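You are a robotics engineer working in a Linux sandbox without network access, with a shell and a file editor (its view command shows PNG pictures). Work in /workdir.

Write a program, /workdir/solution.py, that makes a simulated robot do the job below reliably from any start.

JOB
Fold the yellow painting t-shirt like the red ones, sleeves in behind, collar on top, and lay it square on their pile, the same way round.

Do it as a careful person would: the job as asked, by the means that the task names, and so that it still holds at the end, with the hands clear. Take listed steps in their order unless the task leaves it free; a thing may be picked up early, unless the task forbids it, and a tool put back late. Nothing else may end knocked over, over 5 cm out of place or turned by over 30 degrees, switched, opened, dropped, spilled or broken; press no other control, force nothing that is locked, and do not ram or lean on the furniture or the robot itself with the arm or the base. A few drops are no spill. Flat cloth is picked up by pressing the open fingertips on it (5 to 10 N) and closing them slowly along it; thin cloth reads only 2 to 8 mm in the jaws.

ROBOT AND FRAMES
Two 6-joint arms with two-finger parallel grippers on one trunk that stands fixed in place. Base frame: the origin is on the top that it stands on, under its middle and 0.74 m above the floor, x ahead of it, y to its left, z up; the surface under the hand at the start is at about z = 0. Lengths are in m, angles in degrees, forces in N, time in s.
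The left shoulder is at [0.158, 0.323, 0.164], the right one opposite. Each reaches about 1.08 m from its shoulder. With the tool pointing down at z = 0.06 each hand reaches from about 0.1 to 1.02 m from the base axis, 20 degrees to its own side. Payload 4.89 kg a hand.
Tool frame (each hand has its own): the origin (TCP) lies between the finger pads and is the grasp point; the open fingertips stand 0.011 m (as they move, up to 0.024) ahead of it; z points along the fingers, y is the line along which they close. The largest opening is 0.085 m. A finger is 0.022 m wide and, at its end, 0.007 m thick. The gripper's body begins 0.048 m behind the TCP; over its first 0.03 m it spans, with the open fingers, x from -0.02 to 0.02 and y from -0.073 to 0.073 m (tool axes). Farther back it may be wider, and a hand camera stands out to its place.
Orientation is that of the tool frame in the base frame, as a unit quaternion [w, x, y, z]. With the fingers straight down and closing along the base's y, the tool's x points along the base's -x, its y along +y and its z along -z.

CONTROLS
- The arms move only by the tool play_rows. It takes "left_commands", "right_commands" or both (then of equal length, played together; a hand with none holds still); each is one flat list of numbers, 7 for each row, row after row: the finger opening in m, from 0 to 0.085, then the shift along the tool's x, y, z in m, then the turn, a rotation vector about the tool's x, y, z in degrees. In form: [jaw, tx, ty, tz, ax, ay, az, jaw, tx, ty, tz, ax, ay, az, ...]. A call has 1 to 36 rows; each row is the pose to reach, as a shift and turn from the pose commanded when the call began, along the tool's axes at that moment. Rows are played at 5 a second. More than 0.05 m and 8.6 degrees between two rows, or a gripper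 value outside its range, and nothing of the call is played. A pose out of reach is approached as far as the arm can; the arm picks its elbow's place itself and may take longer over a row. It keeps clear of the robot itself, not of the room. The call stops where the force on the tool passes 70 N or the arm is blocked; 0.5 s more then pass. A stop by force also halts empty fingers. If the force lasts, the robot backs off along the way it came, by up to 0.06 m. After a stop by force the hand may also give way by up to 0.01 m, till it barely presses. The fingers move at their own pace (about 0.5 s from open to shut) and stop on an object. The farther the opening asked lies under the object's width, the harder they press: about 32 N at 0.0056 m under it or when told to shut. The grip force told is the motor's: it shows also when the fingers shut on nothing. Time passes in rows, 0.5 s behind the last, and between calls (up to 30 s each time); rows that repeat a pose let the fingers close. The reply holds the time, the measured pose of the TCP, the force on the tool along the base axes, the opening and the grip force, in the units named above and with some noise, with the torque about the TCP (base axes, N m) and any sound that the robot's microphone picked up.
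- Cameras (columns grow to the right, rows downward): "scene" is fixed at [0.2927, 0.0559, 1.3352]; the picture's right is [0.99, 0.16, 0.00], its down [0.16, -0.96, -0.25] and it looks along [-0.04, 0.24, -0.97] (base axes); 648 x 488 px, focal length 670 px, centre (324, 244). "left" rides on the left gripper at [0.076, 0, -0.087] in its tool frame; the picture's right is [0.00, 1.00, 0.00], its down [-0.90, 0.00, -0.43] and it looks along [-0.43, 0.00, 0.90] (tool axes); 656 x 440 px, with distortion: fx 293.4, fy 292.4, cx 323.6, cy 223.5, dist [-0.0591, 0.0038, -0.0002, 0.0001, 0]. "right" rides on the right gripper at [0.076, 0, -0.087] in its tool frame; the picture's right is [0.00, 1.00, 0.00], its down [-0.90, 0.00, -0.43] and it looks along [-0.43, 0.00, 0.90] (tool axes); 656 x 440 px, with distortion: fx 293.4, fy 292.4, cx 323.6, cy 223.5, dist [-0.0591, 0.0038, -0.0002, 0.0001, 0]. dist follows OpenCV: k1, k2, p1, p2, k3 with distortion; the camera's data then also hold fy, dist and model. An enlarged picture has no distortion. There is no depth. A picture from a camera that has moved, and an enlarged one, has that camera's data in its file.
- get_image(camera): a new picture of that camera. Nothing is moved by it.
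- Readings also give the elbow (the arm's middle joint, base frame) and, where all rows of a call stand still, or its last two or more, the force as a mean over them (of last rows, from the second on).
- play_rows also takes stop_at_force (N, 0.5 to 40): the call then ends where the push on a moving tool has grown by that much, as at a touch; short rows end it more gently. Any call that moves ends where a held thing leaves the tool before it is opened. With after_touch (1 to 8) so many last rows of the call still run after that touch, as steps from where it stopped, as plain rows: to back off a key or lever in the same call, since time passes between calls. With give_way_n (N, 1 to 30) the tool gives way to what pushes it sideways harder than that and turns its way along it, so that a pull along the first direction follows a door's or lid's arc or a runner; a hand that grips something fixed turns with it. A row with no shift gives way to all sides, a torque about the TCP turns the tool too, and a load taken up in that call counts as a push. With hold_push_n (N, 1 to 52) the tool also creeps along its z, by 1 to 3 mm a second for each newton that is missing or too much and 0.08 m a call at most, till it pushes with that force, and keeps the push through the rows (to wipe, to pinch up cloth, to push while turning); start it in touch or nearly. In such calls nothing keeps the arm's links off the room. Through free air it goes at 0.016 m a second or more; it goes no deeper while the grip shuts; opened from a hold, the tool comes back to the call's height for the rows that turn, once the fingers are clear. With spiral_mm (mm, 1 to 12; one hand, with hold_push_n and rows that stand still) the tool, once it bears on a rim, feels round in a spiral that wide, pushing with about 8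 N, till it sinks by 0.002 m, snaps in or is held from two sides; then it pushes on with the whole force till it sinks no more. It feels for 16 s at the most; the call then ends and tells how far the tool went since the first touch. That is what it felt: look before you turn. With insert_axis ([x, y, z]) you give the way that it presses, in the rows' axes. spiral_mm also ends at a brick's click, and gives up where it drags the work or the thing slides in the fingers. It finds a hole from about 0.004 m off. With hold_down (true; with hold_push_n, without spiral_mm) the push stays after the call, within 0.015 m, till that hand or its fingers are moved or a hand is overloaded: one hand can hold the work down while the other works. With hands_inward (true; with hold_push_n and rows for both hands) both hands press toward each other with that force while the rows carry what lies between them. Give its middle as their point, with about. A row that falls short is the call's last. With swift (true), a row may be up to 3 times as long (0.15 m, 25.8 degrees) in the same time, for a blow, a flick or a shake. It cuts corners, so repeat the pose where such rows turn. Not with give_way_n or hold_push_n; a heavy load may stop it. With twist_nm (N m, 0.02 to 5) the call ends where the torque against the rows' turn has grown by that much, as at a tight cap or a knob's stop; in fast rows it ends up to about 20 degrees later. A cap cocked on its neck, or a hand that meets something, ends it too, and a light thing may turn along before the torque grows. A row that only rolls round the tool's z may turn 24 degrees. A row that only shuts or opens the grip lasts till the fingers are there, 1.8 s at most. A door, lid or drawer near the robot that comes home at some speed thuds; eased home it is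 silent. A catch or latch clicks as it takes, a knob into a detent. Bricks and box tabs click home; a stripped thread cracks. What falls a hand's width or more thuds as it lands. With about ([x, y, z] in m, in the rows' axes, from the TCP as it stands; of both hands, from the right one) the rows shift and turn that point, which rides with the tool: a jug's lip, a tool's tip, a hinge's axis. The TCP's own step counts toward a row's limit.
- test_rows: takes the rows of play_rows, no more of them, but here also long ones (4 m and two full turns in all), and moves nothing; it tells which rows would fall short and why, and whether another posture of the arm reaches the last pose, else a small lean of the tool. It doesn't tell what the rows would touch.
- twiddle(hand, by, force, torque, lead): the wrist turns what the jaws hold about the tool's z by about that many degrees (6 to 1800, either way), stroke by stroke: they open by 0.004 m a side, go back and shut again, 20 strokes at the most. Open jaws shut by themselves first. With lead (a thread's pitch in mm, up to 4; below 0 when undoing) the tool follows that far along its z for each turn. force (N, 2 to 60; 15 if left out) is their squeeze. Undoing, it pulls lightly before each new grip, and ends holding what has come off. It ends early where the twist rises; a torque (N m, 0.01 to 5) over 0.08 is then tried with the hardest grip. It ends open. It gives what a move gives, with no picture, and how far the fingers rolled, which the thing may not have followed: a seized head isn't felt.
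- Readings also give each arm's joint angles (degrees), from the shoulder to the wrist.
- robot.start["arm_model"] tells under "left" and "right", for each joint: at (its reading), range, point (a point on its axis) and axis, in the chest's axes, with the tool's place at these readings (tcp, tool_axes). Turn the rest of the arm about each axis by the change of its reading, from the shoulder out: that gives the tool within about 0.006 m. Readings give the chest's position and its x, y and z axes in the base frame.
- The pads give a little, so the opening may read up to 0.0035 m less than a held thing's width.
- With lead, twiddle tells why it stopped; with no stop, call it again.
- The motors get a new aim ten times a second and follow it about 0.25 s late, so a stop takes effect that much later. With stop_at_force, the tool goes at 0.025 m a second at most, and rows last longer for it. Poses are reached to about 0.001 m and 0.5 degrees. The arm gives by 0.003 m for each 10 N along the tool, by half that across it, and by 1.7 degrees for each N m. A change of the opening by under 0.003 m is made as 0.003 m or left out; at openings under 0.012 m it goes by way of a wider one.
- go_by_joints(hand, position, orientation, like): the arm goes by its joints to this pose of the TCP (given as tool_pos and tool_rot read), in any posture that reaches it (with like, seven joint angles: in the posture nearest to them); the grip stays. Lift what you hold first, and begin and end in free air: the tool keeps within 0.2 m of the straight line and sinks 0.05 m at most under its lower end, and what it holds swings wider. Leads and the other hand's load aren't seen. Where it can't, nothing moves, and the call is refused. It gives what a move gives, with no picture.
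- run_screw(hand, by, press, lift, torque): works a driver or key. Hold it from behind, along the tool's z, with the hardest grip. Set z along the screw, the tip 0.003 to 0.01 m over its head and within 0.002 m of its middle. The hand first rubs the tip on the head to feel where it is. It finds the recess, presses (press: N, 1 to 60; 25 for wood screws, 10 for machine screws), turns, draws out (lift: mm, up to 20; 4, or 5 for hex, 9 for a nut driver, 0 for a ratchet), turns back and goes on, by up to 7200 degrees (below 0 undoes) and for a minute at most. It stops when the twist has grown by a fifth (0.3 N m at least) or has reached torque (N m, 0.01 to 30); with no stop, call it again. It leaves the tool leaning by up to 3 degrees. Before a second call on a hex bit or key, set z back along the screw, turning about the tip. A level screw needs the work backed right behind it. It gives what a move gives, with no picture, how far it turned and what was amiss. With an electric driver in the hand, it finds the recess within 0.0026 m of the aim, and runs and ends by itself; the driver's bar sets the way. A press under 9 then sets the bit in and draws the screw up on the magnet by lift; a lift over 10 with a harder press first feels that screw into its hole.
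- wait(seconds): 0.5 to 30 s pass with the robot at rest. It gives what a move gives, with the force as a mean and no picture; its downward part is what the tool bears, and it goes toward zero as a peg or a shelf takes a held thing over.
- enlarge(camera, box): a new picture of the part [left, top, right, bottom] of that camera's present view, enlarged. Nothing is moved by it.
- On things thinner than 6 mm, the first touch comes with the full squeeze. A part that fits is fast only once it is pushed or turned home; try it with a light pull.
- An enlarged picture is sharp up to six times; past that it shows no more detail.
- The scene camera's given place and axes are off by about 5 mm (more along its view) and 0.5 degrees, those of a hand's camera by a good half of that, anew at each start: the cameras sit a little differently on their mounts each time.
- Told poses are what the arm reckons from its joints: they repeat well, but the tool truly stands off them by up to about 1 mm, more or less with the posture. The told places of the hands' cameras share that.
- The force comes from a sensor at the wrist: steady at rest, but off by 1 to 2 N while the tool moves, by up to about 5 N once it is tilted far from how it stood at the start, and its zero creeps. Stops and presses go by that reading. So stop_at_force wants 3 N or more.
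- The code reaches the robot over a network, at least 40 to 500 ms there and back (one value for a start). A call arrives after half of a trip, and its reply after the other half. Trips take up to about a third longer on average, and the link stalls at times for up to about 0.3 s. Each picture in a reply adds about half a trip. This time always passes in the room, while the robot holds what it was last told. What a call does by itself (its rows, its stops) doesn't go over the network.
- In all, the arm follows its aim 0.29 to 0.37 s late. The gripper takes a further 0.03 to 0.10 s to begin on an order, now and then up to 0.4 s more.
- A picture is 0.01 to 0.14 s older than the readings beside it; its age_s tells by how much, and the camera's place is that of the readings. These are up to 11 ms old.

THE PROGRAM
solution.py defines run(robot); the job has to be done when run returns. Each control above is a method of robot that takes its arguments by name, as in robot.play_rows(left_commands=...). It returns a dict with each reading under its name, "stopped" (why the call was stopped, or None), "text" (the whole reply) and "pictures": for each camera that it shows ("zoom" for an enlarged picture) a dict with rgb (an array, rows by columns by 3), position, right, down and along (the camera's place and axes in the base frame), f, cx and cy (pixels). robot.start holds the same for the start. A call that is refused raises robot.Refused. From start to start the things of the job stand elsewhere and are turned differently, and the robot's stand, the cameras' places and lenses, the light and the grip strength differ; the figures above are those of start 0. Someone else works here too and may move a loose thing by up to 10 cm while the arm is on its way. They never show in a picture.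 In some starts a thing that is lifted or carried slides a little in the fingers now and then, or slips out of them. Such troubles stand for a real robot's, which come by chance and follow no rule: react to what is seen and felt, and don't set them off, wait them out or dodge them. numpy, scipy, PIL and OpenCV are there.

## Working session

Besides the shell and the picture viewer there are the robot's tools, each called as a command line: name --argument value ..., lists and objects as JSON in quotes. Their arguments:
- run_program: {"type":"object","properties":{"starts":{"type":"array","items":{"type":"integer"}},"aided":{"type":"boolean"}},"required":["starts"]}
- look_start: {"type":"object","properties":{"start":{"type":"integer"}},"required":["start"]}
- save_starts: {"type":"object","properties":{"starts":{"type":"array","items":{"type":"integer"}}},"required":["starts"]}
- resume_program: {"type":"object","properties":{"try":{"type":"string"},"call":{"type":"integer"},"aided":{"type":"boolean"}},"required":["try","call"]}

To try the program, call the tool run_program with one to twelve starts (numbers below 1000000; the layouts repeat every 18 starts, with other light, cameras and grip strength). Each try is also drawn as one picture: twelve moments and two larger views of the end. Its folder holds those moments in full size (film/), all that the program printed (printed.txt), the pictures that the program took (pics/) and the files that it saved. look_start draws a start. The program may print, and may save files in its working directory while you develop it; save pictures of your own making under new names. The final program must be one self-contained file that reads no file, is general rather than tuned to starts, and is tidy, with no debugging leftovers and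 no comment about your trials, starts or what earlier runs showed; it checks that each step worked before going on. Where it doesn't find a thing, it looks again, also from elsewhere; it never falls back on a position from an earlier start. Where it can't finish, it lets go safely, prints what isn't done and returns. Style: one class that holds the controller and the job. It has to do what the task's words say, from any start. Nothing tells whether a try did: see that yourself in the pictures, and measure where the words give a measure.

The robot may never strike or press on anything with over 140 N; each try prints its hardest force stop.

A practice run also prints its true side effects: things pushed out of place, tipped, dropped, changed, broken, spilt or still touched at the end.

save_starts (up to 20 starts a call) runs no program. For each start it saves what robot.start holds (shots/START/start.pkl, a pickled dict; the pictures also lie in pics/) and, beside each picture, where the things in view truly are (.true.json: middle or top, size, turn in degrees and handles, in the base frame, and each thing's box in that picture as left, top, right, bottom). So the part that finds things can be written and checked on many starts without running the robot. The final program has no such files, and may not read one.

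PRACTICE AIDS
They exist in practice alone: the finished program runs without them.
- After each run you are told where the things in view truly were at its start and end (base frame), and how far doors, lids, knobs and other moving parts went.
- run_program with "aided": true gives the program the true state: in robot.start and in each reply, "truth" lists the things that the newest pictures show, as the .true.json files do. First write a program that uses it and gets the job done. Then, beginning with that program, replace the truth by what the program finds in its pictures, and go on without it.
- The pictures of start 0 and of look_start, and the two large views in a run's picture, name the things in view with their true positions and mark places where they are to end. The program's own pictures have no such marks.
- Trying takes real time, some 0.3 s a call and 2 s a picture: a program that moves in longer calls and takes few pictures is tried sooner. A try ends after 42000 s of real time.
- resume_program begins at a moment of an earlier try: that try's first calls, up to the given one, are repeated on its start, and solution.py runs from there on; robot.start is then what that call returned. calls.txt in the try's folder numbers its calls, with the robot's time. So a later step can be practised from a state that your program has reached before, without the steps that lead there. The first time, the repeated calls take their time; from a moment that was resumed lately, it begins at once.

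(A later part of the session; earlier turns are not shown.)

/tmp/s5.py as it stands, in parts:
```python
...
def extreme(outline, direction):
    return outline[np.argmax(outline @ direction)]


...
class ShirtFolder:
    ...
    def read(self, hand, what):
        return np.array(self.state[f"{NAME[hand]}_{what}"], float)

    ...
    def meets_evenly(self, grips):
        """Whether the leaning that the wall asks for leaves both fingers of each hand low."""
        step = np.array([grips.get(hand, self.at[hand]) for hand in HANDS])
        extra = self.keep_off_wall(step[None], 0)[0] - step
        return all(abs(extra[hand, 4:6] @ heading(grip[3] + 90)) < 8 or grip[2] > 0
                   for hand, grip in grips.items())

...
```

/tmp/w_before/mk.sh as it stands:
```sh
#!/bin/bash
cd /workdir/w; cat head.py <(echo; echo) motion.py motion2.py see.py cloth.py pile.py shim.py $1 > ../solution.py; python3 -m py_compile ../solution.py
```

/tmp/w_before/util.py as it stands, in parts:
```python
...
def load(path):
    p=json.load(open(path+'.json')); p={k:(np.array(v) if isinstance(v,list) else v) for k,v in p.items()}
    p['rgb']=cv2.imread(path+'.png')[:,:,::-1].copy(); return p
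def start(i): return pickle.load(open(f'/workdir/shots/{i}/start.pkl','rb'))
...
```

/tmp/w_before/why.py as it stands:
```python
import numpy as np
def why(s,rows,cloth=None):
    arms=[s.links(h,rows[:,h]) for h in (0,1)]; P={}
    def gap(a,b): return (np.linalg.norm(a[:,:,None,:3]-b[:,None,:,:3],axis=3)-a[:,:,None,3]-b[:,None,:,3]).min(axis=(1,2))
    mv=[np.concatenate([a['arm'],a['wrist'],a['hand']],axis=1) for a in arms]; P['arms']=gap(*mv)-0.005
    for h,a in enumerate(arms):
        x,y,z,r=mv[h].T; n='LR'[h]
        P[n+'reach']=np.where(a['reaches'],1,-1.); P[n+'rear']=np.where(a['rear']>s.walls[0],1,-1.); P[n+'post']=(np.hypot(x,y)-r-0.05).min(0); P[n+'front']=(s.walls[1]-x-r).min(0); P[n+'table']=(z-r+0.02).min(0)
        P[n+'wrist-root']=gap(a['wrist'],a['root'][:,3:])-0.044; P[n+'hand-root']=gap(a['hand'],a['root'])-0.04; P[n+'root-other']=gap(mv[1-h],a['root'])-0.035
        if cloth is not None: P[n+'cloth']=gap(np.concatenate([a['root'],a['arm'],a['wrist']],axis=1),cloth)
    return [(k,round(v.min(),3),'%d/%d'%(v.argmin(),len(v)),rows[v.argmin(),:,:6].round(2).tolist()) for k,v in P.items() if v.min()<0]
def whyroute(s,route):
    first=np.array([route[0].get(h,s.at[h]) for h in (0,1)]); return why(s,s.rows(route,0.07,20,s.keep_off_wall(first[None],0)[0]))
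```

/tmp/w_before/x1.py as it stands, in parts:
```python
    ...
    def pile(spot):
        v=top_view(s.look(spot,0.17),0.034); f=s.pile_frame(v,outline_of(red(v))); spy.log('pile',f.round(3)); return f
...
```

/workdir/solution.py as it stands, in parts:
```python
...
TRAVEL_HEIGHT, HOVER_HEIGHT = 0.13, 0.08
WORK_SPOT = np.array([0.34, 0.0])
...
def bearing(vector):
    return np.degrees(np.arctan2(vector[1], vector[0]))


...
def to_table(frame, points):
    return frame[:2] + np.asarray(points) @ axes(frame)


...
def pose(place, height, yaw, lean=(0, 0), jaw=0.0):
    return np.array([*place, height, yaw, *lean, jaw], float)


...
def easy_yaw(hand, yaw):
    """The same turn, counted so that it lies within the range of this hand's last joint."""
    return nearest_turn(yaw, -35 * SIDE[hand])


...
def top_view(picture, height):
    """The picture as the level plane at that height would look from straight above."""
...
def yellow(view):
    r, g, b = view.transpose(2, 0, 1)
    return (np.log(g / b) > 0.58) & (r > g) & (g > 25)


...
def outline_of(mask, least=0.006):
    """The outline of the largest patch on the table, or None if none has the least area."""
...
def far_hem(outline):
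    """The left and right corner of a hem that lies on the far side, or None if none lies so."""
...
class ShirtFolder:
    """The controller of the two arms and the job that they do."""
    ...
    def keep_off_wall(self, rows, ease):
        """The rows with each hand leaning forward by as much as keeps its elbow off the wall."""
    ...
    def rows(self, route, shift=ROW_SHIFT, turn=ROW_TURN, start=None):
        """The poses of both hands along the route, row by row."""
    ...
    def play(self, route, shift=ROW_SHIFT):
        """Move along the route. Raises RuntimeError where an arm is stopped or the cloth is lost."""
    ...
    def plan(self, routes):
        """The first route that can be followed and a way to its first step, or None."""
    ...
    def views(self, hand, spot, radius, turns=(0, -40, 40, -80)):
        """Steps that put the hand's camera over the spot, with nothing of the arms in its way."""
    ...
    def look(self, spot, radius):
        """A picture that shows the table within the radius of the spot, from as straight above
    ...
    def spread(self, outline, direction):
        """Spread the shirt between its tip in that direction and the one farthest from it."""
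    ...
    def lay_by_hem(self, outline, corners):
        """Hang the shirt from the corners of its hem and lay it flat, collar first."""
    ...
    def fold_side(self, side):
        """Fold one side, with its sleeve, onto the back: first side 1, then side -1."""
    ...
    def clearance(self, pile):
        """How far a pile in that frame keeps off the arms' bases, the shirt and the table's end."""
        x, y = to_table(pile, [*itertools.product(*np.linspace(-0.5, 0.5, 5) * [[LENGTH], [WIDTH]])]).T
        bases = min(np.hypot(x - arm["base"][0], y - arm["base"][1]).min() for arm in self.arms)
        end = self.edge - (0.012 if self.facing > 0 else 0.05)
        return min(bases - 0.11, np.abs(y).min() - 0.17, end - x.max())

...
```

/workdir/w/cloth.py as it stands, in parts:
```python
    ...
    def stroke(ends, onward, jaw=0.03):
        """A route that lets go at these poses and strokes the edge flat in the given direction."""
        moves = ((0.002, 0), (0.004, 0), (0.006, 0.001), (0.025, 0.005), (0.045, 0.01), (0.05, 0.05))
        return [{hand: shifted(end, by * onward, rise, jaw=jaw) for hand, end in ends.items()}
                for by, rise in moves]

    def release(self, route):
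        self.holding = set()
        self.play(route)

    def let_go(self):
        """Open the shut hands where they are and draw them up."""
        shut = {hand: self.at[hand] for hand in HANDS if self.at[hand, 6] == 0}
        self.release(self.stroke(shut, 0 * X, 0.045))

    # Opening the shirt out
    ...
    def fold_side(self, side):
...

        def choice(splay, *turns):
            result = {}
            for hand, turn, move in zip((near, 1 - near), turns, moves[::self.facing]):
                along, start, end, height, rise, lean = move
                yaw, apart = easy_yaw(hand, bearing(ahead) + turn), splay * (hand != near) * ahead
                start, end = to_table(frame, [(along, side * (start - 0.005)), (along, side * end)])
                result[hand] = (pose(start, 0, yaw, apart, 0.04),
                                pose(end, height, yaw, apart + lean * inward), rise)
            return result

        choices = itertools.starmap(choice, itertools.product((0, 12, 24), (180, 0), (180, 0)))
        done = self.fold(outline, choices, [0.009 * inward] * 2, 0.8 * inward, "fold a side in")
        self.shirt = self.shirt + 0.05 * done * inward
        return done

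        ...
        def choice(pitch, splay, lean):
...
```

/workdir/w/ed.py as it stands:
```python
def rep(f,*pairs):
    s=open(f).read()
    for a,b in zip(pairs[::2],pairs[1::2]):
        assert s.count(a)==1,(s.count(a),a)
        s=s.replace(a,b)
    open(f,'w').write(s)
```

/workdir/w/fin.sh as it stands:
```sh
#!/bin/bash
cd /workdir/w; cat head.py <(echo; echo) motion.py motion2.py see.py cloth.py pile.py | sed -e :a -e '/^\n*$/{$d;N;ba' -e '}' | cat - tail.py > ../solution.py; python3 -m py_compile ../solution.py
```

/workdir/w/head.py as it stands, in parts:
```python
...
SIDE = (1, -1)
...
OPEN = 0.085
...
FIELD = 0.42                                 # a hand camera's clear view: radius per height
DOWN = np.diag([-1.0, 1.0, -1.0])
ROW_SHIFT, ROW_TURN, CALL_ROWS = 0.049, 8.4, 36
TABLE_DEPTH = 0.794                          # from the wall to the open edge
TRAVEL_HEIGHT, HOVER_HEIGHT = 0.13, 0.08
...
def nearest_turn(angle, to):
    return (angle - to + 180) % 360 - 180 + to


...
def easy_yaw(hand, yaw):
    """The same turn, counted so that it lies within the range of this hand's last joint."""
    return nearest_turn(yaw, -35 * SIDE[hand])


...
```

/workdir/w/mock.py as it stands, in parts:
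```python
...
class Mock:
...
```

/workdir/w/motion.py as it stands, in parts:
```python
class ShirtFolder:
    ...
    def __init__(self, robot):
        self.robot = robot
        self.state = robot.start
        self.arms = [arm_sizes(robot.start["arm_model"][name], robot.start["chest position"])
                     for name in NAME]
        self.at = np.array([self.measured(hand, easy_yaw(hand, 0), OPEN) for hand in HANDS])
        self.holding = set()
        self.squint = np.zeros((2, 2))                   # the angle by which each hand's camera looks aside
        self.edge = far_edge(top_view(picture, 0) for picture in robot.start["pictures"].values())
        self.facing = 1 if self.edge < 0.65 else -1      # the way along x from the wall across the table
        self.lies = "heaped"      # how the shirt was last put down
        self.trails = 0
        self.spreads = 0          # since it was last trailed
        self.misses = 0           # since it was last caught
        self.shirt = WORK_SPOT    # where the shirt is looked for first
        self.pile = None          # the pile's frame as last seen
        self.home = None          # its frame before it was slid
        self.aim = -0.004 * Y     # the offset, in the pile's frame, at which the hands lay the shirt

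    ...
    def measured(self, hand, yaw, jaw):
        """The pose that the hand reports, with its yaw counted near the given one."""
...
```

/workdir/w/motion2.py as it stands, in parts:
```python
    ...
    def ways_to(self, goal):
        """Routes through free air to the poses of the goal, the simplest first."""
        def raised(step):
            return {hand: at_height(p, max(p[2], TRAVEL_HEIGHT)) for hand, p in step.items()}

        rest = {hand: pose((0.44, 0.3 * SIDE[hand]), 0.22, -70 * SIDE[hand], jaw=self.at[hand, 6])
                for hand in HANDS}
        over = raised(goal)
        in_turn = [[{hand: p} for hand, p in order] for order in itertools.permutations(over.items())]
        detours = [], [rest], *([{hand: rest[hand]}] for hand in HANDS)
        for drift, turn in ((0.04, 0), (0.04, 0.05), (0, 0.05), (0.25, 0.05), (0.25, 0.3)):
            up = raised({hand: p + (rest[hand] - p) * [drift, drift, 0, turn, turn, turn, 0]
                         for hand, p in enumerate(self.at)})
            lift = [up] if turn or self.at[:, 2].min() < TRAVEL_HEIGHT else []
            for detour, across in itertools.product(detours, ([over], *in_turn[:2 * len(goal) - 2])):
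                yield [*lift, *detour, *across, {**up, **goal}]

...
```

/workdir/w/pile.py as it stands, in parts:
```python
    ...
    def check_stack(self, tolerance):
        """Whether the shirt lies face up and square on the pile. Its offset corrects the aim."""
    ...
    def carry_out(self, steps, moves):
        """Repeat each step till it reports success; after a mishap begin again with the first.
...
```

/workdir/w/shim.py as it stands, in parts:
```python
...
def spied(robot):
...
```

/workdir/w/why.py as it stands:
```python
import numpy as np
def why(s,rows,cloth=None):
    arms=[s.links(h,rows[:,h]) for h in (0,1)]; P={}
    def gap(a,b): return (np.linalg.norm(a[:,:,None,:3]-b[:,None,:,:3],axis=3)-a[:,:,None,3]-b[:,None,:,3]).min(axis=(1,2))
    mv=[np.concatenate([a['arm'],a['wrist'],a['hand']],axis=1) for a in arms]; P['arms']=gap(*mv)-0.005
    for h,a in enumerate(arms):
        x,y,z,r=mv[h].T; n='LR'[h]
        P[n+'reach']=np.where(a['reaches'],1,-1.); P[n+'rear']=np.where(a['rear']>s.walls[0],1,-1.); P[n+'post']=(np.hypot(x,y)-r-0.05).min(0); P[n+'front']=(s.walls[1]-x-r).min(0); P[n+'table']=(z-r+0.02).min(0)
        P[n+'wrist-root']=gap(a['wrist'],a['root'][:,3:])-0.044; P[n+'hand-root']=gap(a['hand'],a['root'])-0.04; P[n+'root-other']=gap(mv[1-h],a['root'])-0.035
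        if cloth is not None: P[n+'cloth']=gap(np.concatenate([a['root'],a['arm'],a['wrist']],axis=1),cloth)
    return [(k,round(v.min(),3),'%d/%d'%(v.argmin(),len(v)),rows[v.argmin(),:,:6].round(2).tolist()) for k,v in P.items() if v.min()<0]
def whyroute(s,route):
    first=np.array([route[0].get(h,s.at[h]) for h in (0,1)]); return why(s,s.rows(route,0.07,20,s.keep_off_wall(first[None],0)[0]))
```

```bash
cd /workdir/w; cat t27.py; ls ../runs/048_start252/pics | grep png | tr '\n' ' '; ls ../runs/048_start259/pics | grep png | tr '\n' ' '
```

```text
# fetch and return on the mock over the whole range of placements: t27.py file n layout [seeds]
import sys,runpy,glob,json,time; from util import *
from mock import Mock
np.set_printoptions(suppress=True,precision=3,linewidth=200)
G=runpy.run_path(sys.argv[1]); globals().update({k:v for k,v in G.items() if k[0]!='_'})
N=int(sys.argv[2]); st=int(sys.argv[3]); s=ShirtFolder(Mock(st,[])); e0=s.edge; s.find_pile=lambda *a:None
def slide(g): goals.append(g); s.pile=g+rng.normal(size=3)*[0.009,0.009,3]
s.slide=slide; res=[]
for k in (map(int,sys.argv[4:]) if sys.argv[4:] else range(N)):
    rng=np.random.default_rng(k); goals=[]; t0=time.time()
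    while True:
        s.edge=(e0 if s.facing<0 else rng.choice([0.52,0.57]))+rng.uniform(-.006,.006)
        p=rng.uniform([0.27,0.42,-35],[0.44,0.63,35]) if s.facing>0 else rng.uniform([0.22,-0.7,145],[0.34,-0.5,215])
        if s.clearance(p)>-0.005: break
    span=0.122+0.02*(k*0.618%1); s.home=None; s.pile=p; n=m=0; ok=None
    try:
        while not s.fetch_pile(span) and n<6: n+=1
        ok=[int(any(s.layings(s.pile,w,0)) or any(s.layings(s.pile,w,0.005))) for w in (span,)*3]; s.pile=s.pile+rng.normal(size=3)*[0.006,0.006,3]
        while not s.return_pile() and m<8: m+=1
    except RuntimeError: m='X'
    res.append('%d%s%s'%(n,'/' if ok==[1,1,1] else '!',m))
    if ok!=[1,1,1] or m=='X' or n>3 or m>3: print(k,'%.3f'%s.edge,p,n,m,ok,goals[:1],'%.0fs'%(time.time()-t0),flush=True)
print(*res)
000_left.png 000_right.png 000_scene.png 001_scene.png 005_left.png 010_left.png 015_left.png 018_left.png 031_left.png 035_left.png 053_left.png 057_left.png 074_left.png 078_left.png 091_left.png 096_right.png 101_right.png 105_left.png 110_left.png 114_left.png 118_left.png 128_left.png 132_left.png 142_left.png 146_left.png 156_left.png 160_left.png 174_left.png 178_left.png 184_left.png 185_right.png 191_left.png 196_left.png 206_left.png 000_left.png 000_right.png 000_scene.png 001_scene.png 005_right.png 010_right.png 014_right.png 027_left.png 031_left.png 049_left.png 053_left.png 072_left.png 075_left.png 088_left.png 093_right.png 098_right.png 102_left.png 107_left.png 111_left.png 115_left.png 125_left.png 129_left.png 143_left.png 146_left.png 156_left.png 161_right.png 175_right.png 188_right.png 192_left.png 198_left.png 199_right.png 206_right.png 210_right.png 221_right.png 
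```

```bash
cd /workdir/w; cat > t32.py <<'E'
# real sequence on the mock with real outlines moved at random; look after each step and after a let-go at random rows
import sys,runpy,collections; from util import *
from mock import Mock
import why
from multiprocessing import Pool
np.set_printoptions(suppress=True,precision=3,linewidth=200)
G=runpy.run_path(sys.argv[1]); globals().update({k:v for k,v in G.items() if k[0]!='_'})
O=lambda r,*N:[outline_of(yellow(top_view(load('/workdir/runs/048_start%d/pics/%s_left'%(r,n)),0.006))) for n in N]
OUT={1:(ShirtFolder(Mock(0,[])).edge,O(252,'031','053','074','114','128','142','156')),-1:(ShirtFolder(Mock(7,[])).edge,O(259,'027','049','072','111','125','143','156'))}
def job(seed):
    g=np.random.default_rng(seed); L=int(g.integers(18)); m=Mock(L,[]); s=ShirtFolder(m); e0,outs=OUT[s.facing]; res=[]
    dx=max(0.14,s.edge-0.39)-max(0.14,e0-0.39) if s.facing>0 else s.edge-e0
    f=np.array([0.34+dx,0,0])+g.normal(size=3)*[0.012,0.025,4]
    cur=[None]; played=[]
    def find_shirt(radius=0.245,t=0):
        s.look(s.shirt,radius); s.shirt=(cur[0].min(0)+cur[0].max(0))/2; return None,cur[0]
    s.find_shirt=find_shirt; s.still_there=lambda *a:True; s.pile_moved=lambda:False; s.find_pile=lambda spot:s.look(spot,0.17); s.picture=lambda h:None
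    while True:
        p=g.uniform([0.27,0.42,-35],[0.44,0.63,35]) if s.facing>0 else g.uniform([0.23,-0.7,145],[0.34,-0.53,215])
        if s.clearance(p)>0: break
    s.pile=p; play=s.play
    def rec(route,*a):
        if s.holding: played.extend(s.rows(route,*a))
        play(route,*a)
    s.play=rec
    steps=[('spread',lambda:s.spread(find_shirt()[1],s.facing*Y)),('spread2',lambda:s.spread(find_shirt()[1],X)),('hem',lambda:(lambda o:far_hem(o) is None or s.lay_by_hem(o,far_hem(o)))(find_shirt()[1])),
           ('side1',lambda:s.fold_side(1)),('side2',lambda:s.fold_side(-1)),('up',s.fold_up),('stack',s.stack)]
    for (name,step),o in zip(steps,outs):
        cur[0]=to_table(f,o-[0.34,0]); played.clear()
        try: step()
        except (RuntimeError,ValueError) as e: res.append((name,str(e)[:45],seed)); break
        at=s.at.copy()
        for k in g.integers(len(played),size=2) if played else []:
            s.at=played[k]+[0,0,0.05,0,0,0,0.045]; s.at=s.keep_off_wall(s.at[None],0)[0]
            if not any(s.plan(s.views(h,WORK_SPOT,0.245)) for h in HANDS): res.append((name,'trapped after let-go',seed))
        s.at=at
    else:
        try: s.look(s.pile[:2],0.17)
        except RuntimeError as e: res.append(('check',str(e),seed))
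    return res or [('ok','',seed)]
if __name__=='__main__':
    R=sum(Pool(2).map(job,range(*eval(sys.argv[2])),2),[]); D=collections.defaultdict(list)
    for r in R: D[r[:2]].append(r[2])
    for k,v in sorted(D.items()): print(k,len(v),v[:6])
E
export OMP_NUM_THREADS=1 OPENBLAS_NUM_THREADS=1; time timeout 280 python3 t32.py old/final_v5.py 0,60; time timeout 280 python3 t32.py ../solution.py 0,60
```

```text
real	4m40.008s
user	0m0.717s
sys	0m0.224s

real	4m40.009s
user	0m0.624s
sys	0m0.202s
```

```bash
cd /workdir/w; pkill -f t32.py; sed -i 's/^from mock import Mock/cv2.setNumThreads(0)\nfrom mock import Mock/' t32.py; export OMP_NUM_THREADS=1 OPENBLAS_NUM_THREADS=1; time timeout 200 python3 t32.py old/final_v5.py 0,8
```

```text
real	3m20.009s
user	0m0.701s
sys	0m0.186s
```

```bash
cd /workdir/w; pkill -f t32.py; sed -i 's/R=sum(Pool(2).map(job,range(\*eval(sys.argv\[2\])),2),\[\])/R=sum(map(job,range(*eval(sys.argv[2]))),[])/' t32.py; export OMP_NUM_THREADS=1 OPENBLAS_NUM_THREADS=1; time timeout -s INT 40 python3 t32.py old/final_v5.py 0,2 2>&1 | tail -12
```

```text
('ok', '') 2 [0, 1]
real	0m10.839s
user	0m10.543s
sys	0m0.256s
```

```bash
cd /workdir/w; export OMP_NUM_THREADS=1 OPENBLAS_NUM_THREADS=1; cp ../solution.py /tmp/v6.py; (timeout -s INT 570 python3 t32.py old/final_v5.py 0,70 > /tmp/a.txt 2>&1 &  timeout -s INT 570 python3 t32.py /tmp/v6.py 0,70 > /tmp/b.txt 2>&1; wait); tail -22 /tmp/a.txt | cut -c1-160; echo; tail -12 /tmp/b.txt | cut -c1-160
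```

```text
    return (goal for goal in goals if self.plan(self.pushes(start, goal)))
                                      ~~~~~~~~~^^^^^^^^^^^^^^^^^^^^^^^^^^
  File "old/final_v5.py", line 546, in plan
    if self.within_reach(route):
       ~~~~~~~~~~~~~~~~~^^^^^^^
  File "old/final_v5.py", line 539, in within_reach
    start = self.keep_off_wall(first[None], 0)[0]
            ~~~~~~~~~~~~~~~~~~^^^^^^^^^^^^^^^^
  File "old/final_v5.py", line 434, in keep_off_wall
    too_far = self.links(hand, leaning)["rear"] < self.walls[0] + 0.002
              ~~~~~~~~~~^^^^^^^^^^^^^^^
  File "old/final_v5.py", line 396, in links
    hand=balls((wrist, tcp - 0.08 * along, 0.044, 5), (camera, camera, 0.025, 1),
         ~~~~~^^^^^^^^^^^^^^^^^^^^^^^^^^^^^^^^^^^^^^^^^^^^^^^^^^^^^^^^^^^^^^^^^^^
               (tcp - 0.04 * along, tcp, 0.02, 2)),
               ^^^^^^^^^^^^^^^^^^^^^^^^^^^^^^^^^^^
  File "old/final_v5.py", line 383, in balls
    rows = [np.linspace(np.c_[a, radius + 0 * x], np.c_[b, radius + 0 * x], count, axis=1)
                        ~~~~~^^^^^^^^^^^^^^^^^^^
    newobj = array(item, copy=None, subok=True, ndmin=ndmin)
KeyboardInterrupt

  File "/tmp/v6.py", line 412, in room
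    arms = [self.links(hand, rows[:, hand]) for hand in HANDS]
            ~~~~~~~~~~^^^^^^^^^^^^^^^^^^^^^
  File "/tmp/v6.py", line 369, in links
    ahead = np.c_[np.cos(slew), np.sin(slew), 0 * slew]
            ~~~~~^^^^^^^^^^^^^^^^^^^^^^^^^^^^^^^^^^^^^^
    item_ndim = np.ndim(item)
    def _ndim_dispatcher(a):
    
KeyboardInterrupt
```

```bash
cd /workdir/w; sed -i 's/for (name,step),o in zip(steps,outs):/for (name,step),o in zip(steps[:6+(seed%8==0)],outs):/' t32.py; export OMP_NUM_THREADS=1 OPENBLAS_NUM_THREADS=1; (python3 t32.py old/final_v5.py 0,300 > /tmp/a.txt 2>&1 &  python3 t32.py /tmp/v6.py 0,300 > /tmp/b.txt 2>&1; wait); tail -22 /tmp/a.txt | cut -c1-160; echo; tail -22 /tmp/b.txt | cut -c1-160
```

```text
('ok', '') 250 [0, 1, 4, 5, 6, 7]
('side1', 'the arms find no way to fold a side in') 31 [3, 8, 34, 40, 50, 55]
('side2', 'the arms find no way to fold a side in') 2 [209, 244]
('side2', 'the arms find no way to look at the table') 8 [64, 151, 157, 164, 208, 236]
('up', 'the arms find no way to fold the hem up') 2 [246, 293]
('up', 'the arms find no way to look at the table') 7 [2, 27, 49, 105, 196, 243]

('ok', '') 264 [0, 1, 2, 4, 5, 6]
('side1', 'the arms find no way to fold a side in') 31 [3, 8, 34, 40, 50, 55]
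('side2', 'the arms find no way to fold a side in') 3 [164, 209, 244]
('up', 'the arms find no way to fold the hem up') 2 [246, 293]
```

```bash
cd /workdir/w; cat ../runs/04[48]_*/printed.txt ../runs/03[467]_*/printed.txt | sort | uniq -c; cat > t33.py <<'E'
import sys; sys.argv=['x',sys.argv[1],sys.argv[2]]
exec(open('t32.py').read().split("if __name__")[0])
take=ShirtFolder.take
def tk(s,routes,outline,drifts,purpose):
    routes=list(routes)
    try: return take(s,routes,outline,drifts,purpose)
    except RuntimeError:
        print(purpose,'edge %.3f'%s.edge,'hem',extreme(outline,-s.facing*X),[p[:2] for p in routes[0][0].values()])
        W=[(s.meets_evenly(r[0]),[(x[0],float(x[1]),x[2]) for x in why.whyroute(s,r)]) for r in routes]
        for i in sorted(range(len(W)),key=lambda i:len(W[i][1]))[:3]: print('    ',i,W[i])
        raise
ShirtFolder.take=tk
for k in eval(sys.argv[2]): job(k)
E
export OMP_NUM_THREADS=1 OPENBLAS_NUM_THREADS=1; python3 t33.py /tmp/v6.py 3,8,34,40,50,55,164,209,244,246,293
```

```text
      2 Not done: the pile is not back in its place.
      3 Not done: the yellow shirt does not lie folded on the pile.
      2 Not done: the yellow shirt does not lie neatly folded on the pile.
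      1 Starting over: the arms find no way to carry the shirt to the pile.
      1 Starting over: the arms find no way to lift the shirt.
     10 Starting over: the arms find no way to look at the table.
     72 Starting over: the arms find no way to slide the pile back.
     55 Starting over: the arms find no way to slide the pile.
      9 Starting over: the shirt does not lie square on the pile.
      1 The shirt does not lie neatly enough on the pile.
      2 The shirt does not lie square on the pile.
fold a side in edge 0.522 hem [ 0.051 -0.091] [array([0.106, 0.172]), array([0.403, 0.213])]
     0 (True, [('Lpost', -0.001, '12/13')])
     1 (True, [('Lpost', -0.001, '12/13')])
     2 (True, [('Lpost', -0.049, '12/13')])
fold a side in edge 0.518 hem [ 0.067 -0.139] [array([0.118, 0.125]), array([0.414, 0.171])]
     0 (True, [('Lpost', -0.005, '12/13')])
     1 (True, [('Lpost', -0.005, '12/13')])
     2 (True, [('Lpost', -0.034, '6/13')])
fold a side in edge 0.520 hem [0.065 0.187] [array([0.11 , 0.214]), array([0.403, 0.277])]
     0 (True, [('Lwrist-root', -0.003, '0/13')])
     1 (True, [('Lwrist-root', -0.003, '0/13')])
     4 (True, [('Lwrist-root', -0.003, '0/13')])
fold a side in edge 0.520 hem [0.065 0.099] [array([0.109, 0.127]), array([0.401, 0.196])]
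     0 (True, [('Lpost', -0.001, '12/13')])
     1 (True, [('Lpost', -0.001, '12/13')])
     2 (True, [('Lpost', -0.033, '5/13')])
fold a side in edge 0.522 hem [ 0.071 -0.072] [array([0.14 , 0.187]), array([0.439, 0.212])]
     0 (True, [('Lwrist-root', -0.003, '0/13')])
     1 (True, [('Lwrist-root', -0.003, '0/13')])
     4 (True, [('Lwrist-root', -0.003, '0/13')])
fold a side in edge 0.520 hem [0.036 0.1  ] [array([0.08, 0.13]), array([0.368, 0.212])]
     0 (True, [('Lpost', -0.014, '11/13')])
     1 (True, [('Lpost', -0.014, '11/13')])
     2 (True, [('Lpost', -0.057, '5/13')])
fold a side in edge 0.520 hem [0.081 0.028] [array([ 0.149, -0.198]), array([ 0.425, -0.249])]
     0 (True, [('Rwrist-root', -0.008, '0/13')])
     1 (True, [('Rwrist-root', -0.008, '0/13')])
     2 (True, [('Rwrist-root', -0.008, '0/13')])
fold a side in edge 0.518 hem [0.074 0.025] [array([ 0.127, -0.181]), array([ 0.399, -0.25 ])]
     0 (True, [('Rwrist-root', -0.001, '0/13')])
     1 (True, [('Rwrist-root', -0.001, '0/13')])
     4 (True, [('Rwrist-root', -0.001, '0/13')])
fold a side in edge 0.520 hem [0.084 0.034] [array([ 0.146, -0.193]), array([ 0.421, -0.25 ])]
     0 (True, [('Rwrist-root', -0.005, '0/13')])
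     1 (True, [('Rwrist-root', -0.005, '0/13')])
     2 (True, [('Rwrist-root', -0.005, '0/13')])
fold the hem up edge 0.518 hem [0.063 0.036] [array([0.074, 0.02 ]), array([ 0.092, -0.105])]
     0 (True, [('Lpost', -0.018, '0/17')])
     1 (True, [('Lpost', -0.018, '0/17')])
     2 (True, [('Lpost', -0.014, '0/17')])
fold the hem up edge 0.520 hem [0.058 0.049] [array([0.069, 0.033]), array([ 0.085, -0.092])]
     0 (True, [('Lpost', -0.018, '0/17')])
     1 (True, [('Lpost', -0.018, '0/17')])
     2 (True, [('Lpost', -0.011, '0/17')])
```

```bash
cd /workdir/w; python3 - <<'E'
from ed import rep
rep('cloth.py','''        """Open the shut hands where they are and draw them up."""
        shut = {hand: self.at[hand] for hand in HANDS if self.at[hand, 6] == 0}
        self.release(self.stroke(shut, 0 * X, 0.045))
''','''        """Open the hands that are shut or low, and draw them up."""
        busy = {hand: p for hand, p in enumerate(self.at) if p[6] == 0 or p[2] < TRAVEL_HEIGHT}
        self.release(self.stroke(busy, 0 * X, 0.045))
''')
rep('cloth.py','''        def choice(splay, *turns):''','''        def choice(pitch, splay, *turns):''')
rep('cloth.py','''                yaw, apart = easy_yaw(hand, bearing(ahead) + turn), splay * (hand != near) * ahead
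''','''                yaw, tilt = easy_yaw(hand, bearing(ahead) + turn), (pitch if hand == near else splay) * ahead
''')
rep('cloth.py','''                result[hand] = (pose(start, 0, yaw, apart, 0.04),
                                pose(end, height, yaw, apart + lean * inward), rise)''','''                result[hand] = (pose(start, 0, yaw, tilt, 0.04),
                                pose(end, height, yaw, tilt + lean * inward), rise)''')
rep('cloth.py','''itertools.product((0, 12, 24), (180, 0), (180, 0))''','''itertools.product((0, 6), (0, 12, 24), (180, 0), (180, 0))''')
rep('motion2.py','''        """Routes through free air to the poses of the goal, the simplest first."""''','''        """Routes through free air to the poses of the goal, the simplest first. As the hands rise,
        they drift and turn by some share toward a pose of rest."""''')
E
./fin.sh; awk 'length>112' ../solution.py; cp ../solution.py /tmp/v6.py; sed -i 's/steps\[:6+(seed%8==0)\]/steps[:6+(seed%20==0)]/' t32.py; export OMP_NUM_THREADS=1 OPENBLAS_NUM_THREADS=1; (python3 t32.py /tmp/v6.py 0,150 > /tmp/a.txt 2>&1 &  python3 t32.py /tmp/v6.py 150,300 > /tmp/b.txt 2>&1; wait); tail -22 /tmp/a.txt | cut -c1-160; echo; tail -22 /tmp/b.txt | cut -c1-160
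```

```text
('ok', '') 141 [0, 1, 2, 4, 5, 6]
('side1', 'the arms find no way to fold a side in') 3 [34, 77, 148]
('up', 'the arms find no way to fold the hem up') 6 [3, 8, 40, 55, 107, 128]

('ok', '') 139 [150, 151, 152, 153, 154, 155]
('side1', 'the arms find no way to fold a side in') 4 [239, 251, 271, 291]
('up', 'the arms find no way to fold the hem up') 7 [177, 246, 277, 279, 292, 293]
```

```bash
cd /workdir/w; mkdir -p old/v6; cp head.py motion.py motion2.py see.py cloth.py pile.py old/v6/; cp ../solution.py old/final_v6.py; cat > x15.py <<'E'
def run(robot):
    robot.start['pictures']=pickle.load(open('/workdir/shots/4/start.pkl','rb'))['pictures']
    spy,s=spied(robot); s.edge=0.574; s.pile=np.array([0.428,0.465,0]); s.lies='by the hem'; s.shirt=np.array([0.34,0.0]); s.squint=np.array([[-0.001,0.006],[0.003,0.004]])
    s.at[:,6]=0.03; print(s.at)
    print(s.carry_out([s.fold_up, s.stack,lambda:s.check_stack(0.75)],4))
E
./mk.sh x15.py
```

```text
(no output)
```

resume_program --try "048_start256" --call 111

```text
start 256: the program ran to its end; ended at 240 s after 68 calls; force stops 0; side effects: none; picture: runs/049_start256/film.png
truly, at the start (base frame, m): painting t-shirt middle [0.312, 0.205, 0.026], its own corners (two of the hem, then the upper outer ends) [[0.295, 0.214, 0.001], [0.321, 0.152, 0.001], [0.339, 0.114, 0.005], [0.256, 0.286, 0.001]], the middle of its top edge [0.298, 0.091, 0.001], 24% lying open; folded red t-shirt middle [0.428, 0.465, 0.031], turned 93.0 degrees; teal box left front ear middle [0.47, 0.672, 0.002], turned to -0.0 degrees (shut 90.0, open 0.0); folded red t-shirt middle [0.417, 0.459, 0.01], turned 90.0 degrees; teal box left side middle [0.382, 0.672, 0.002], turned to 0.0 degrees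 (shut 90.0, open 0.0); teal box left back ear middle [0.297, 0.672, 0.002], turned to 0.0 degrees (shut 90.0, open 0.0); teal box front wall middle [0.468, 0.795, 0.002], turned to -0.0 degrees (shut 90.0, open 0.0); teal box middle [0.382, 0.795, 0.002], turned 90.0 degrees; teal box wall top middle [0.493, 0.795, 0.002], turned to -0.0 degrees (shut 90.0, open 0.0); teal box inner wall middle [0.517, 0.795, 0.002], turned to 0.0 degrees (shut 90.0, open 0.0); teal box left lid wing middle [0.213, 0.682, 0.002], turned to 0.0 degrees (shut 90.0, open 0.0); teal box back wall middle [0.296, 0.795, 0.002], turned to -0.0 degrees (shut 90.0, open 0.0); teal box lid middle [0.216, 0.795, 0.002], turned to -0.0 degrees (shut 90.0, open 0.0)
truly, at the end (base frame, m): painting t-shirt middle [0.348, 0.026, 0.009], its own corners (two of the hem, then the upper outer ends) [[0.128, 0.025, 0.01], [0.185, 0.036, 0.01], [0.456, 0.014, 0.025], [0.463, 0.068, 0.026]], the middle of its top edge [0.544, 0.008, 0.002], 48% lying open; folded red t-shirt middle [0.428, 0.465, 0.031], turned 93.0 degrees; folded red t-shirt middle [0.417, 0.459, 0.01], turned 90.0 degrees
truly, parts that move: teal box left front ear turns from 90 (shut) to 0 (open) degrees: -0 at the start, -0 to -0 on the way, -0 at the end; teal box left side turns from 90 (shut) to 0 (open) degrees: 0 at the start, 0 to 0 on the way, 0 at the end; teal box left back ear turns from 90 (shut) to 0 (open) degrees: 0 at the start, 0 to 0 on the way, 0 at the end; teal box front wall turns from 90 (shut) to 0 (open) degrees: -0 at the start, -0 to -0 on the way, -0 at the end; teal box wall top turns from 90 (shut) to 0 (open) degrees: -0 at the start, -0 to -0 on the way, -0 at the end; teal box inner wall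 turns from 90 (shut) to 0 (open) degrees: 0 at the start, 0 to 0 on the way, 0 at the end; teal box left lid wing turns from 90 (shut) to 0 (open) degrees: 0 at the start, 0 to 0 on the way, 0 at the end; teal box back wall turns from 90 (shut) to 0 (open) degrees: -0 at the start, -0 to -0 on the way, -0 at the end
[[  0.441   0.097   0.079 176.391   1.095  20.134   0.03 ]
 [  0.171   0.033   0.065 176.331  -0.111   0.118   0.03 ]]
Starting over: the arms find no way to look at the table.
Starting over: the arms find no way to look at the table.
Starting over: the arms find no way to look at the table.
Starting over: the arms find no way to look at the table.
False
```

```bash
cd /workdir/w; grep test ../runs/049_start256/log.txt | head -3; python3 - <<'E'
from ed import rep
rep('head.py','''    return nearest_turn(yaw, -35 * SIDE[hand])''','''    return nearest_turn(yaw, MIDDLE_YAW[hand])''')
rep('head.py','''DOWN = np.diag([-1.0, 1.0, -1.0])
''','''DOWN = np.diag([-1.0, 1.0, -1.0])
MIDDLE_YAW = (-35, 35)                       # of each hand's range over the work
''')
rep('motion.py','''self.measured(hand, easy_yaw(hand, 0), OPEN)''','''self.measured(hand, MIDDLE_YAW[hand], OPEN)''')
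E
./mk.sh x15.py
```

```text
[220.0|  34|  3] test left hand would fall short: row 1, 2, 3, 4 (row 1: joint 6 at its end (1 is at the shoulder); short by 0.128 m and 47.0 degrees; a
[220.0|  35|  4] test left hand would fall short: row 1, 2, 3, 4 (row 1: joint 6 at its end (1 is at the shoulder); short by 0.128 m and 47.0 degrees; a
[220.0|  35|  5] test left hand would fall short: row 1, 2, 3, 4, 5 (row 1: joint 6 at its end (1 is at the shoulder); short by 0.17 m and 40.0 degrees;
```

resume_program --try "048_start256" --call 111

```text
start 256: the program ran to its end; ended at 258 s after 36 calls; force stops 0; side effects: none; picture: runs/050_start256/film.png
truly, at the start (base frame, m): painting t-shirt middle [0.312, 0.205, 0.026], its own corners (two of the hem, then the upper outer ends) [[0.295, 0.214, 0.001], [0.321, 0.152, 0.001], [0.339, 0.114, 0.005], [0.256, 0.286, 0.001]], the middle of its top edge [0.298, 0.091, 0.001], 24% lying open; folded red t-shirt middle [0.428, 0.465, 0.031], turned 93.0 degrees; teal box left front ear middle [0.47, 0.672, 0.002], turned to -0.0 degrees (shut 90.0, open 0.0); folded red t-shirt middle [0.417, 0.459, 0.01], turned 90.0 degrees; teal box left side middle [0.382, 0.672, 0.002], turned to 0.0 degrees (shut 90.0, open 0.0); teal box left back ear middle [0.297, 0.672, 0.002], turned to 0.0 degrees (shut 90.0, open 0.0); teal box front wall middle [0.468, 0.795, 0.002], turned to -0.0 degrees (shut 90.0, open 0.0); teal box middle [0.382, 0.795, 0.002], turned 90.0 degrees; teal box wall top middle [0.493, 0.795, 0.002], turned to -0.0 degrees (shut 90.0, open 0.0); teal box inner wall middle [0.517, 0.795, 0.002], turned to 0.0 degrees (shut 90.0, open 0.0); teal box left lid wing middle [0.213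, 0.682, 0.002], turned to 0.0 degrees (shut 90.0, open 0.0); teal box back wall middle [0.296, 0.795, 0.002], turned to -0.0 degrees (shut 90.0, open 0.0); teal box lid middle [0.216, 0.795, 0.002], turned to -0.0 degrees (shut 90.0, open 0.0)
truly, at the end (base frame, m): painting t-shirt middle [0.43, 0.465, 0.057], its own corners (two of the hem, then the upper outer ends) [[0.357, 0.426, 0.043], [0.368, 0.521, 0.055], [0.37, 0.448, 0.053], [0.378, 0.502, 0.054]], the middle of its top edge [0.309, 0.46, 0.041], 29% lying open; folded red t-shirt middle [0.428, 0.465, 0.031], turned 93.0 degrees; folded red t-shirt middle [0.417, 0.459, 0.01], turned 90.0 degrees; teal box left front ear middle [0.47, 0.672, 0.002], turned to -0.0 degrees (shut 90.0, open 0.0); teal box left side middle [0.382, 0.672, 0.002], turned to 0.0 degrees (shut 90.0, open 0.0); teal box left back ear middle [0.297, 0.672, 0.002], turned to 0.0 degrees (shut 90.0, open 0.0); teal box wall top middle [0.493, 0.795, 0.002], turned to -0.0 degrees (shut 90.0, open 0.0); teal box front wall middle [0.468, 0.795, 0.002], turned to -0.0 degrees (shut 90.0, open 0.0); teal box inner wall middle [0.517, 0.795, 0.002], turned to 0.0 degrees (shut 90.0, open 0.0)
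truly, parts that move: teal box left front ear turns from 90 (shut) to 0 (open) degrees: -0 at the start, -0 to -0 on the way, -0 at the end; teal box left side turns from 90 (shut) to 0 (open) degrees: 0 at the start, 0 to 0 on the way, 0 at the end; teal box left back ear turns from 90 (shut) to 0 (open) degrees: 0 at the start, 0 to 0 on the way, 0 at the end; teal box front wall turns from 90 (shut) to 0 (open) degrees: -0 at the start, -0 to -0 on the way, -0 at the end; teal box wall top turns from 90 (shut) to 0 (open) degrees: -0 at the start, -0 to -0 on the way, -0 at the end; teal box inner wall turns from 90 (shut) to 0 (open) degrees: 0 at the start, 0 to 0 on the way, 0 at the end; teal box left lid wing turns from 90 (shut) to 0 (open) degrees: 0 at the start, 0 to 0 on the way, 0 at the end; teal box back wall turns from 90 (shut) to 0 (open) degrees: -0 at the start, -0 to -0 on the way, -0 at the end
[[   0.441    0.097    0.079 -183.609    1.095   20.134    0.03 ]
 [   0.171    0.033    0.065  176.331   -0.111    0.118    0.03 ]]
True
```

```bash
cd /workdir/w; ./fin.sh; cp head.py motion.py motion2.py see.py cloth.py pile.py old/v6/; cp ../solution.py old/final_v6.py; grep -c "^class " ../solution.py; grep -n "pickle\|open(\|Spy" ../solution.py; tail -5 ../solution.py
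```

```text
1
        self.carry_out([self.clear_hands], 2)


def run(robot):
    ShirtFolder(robot).do_job()
```

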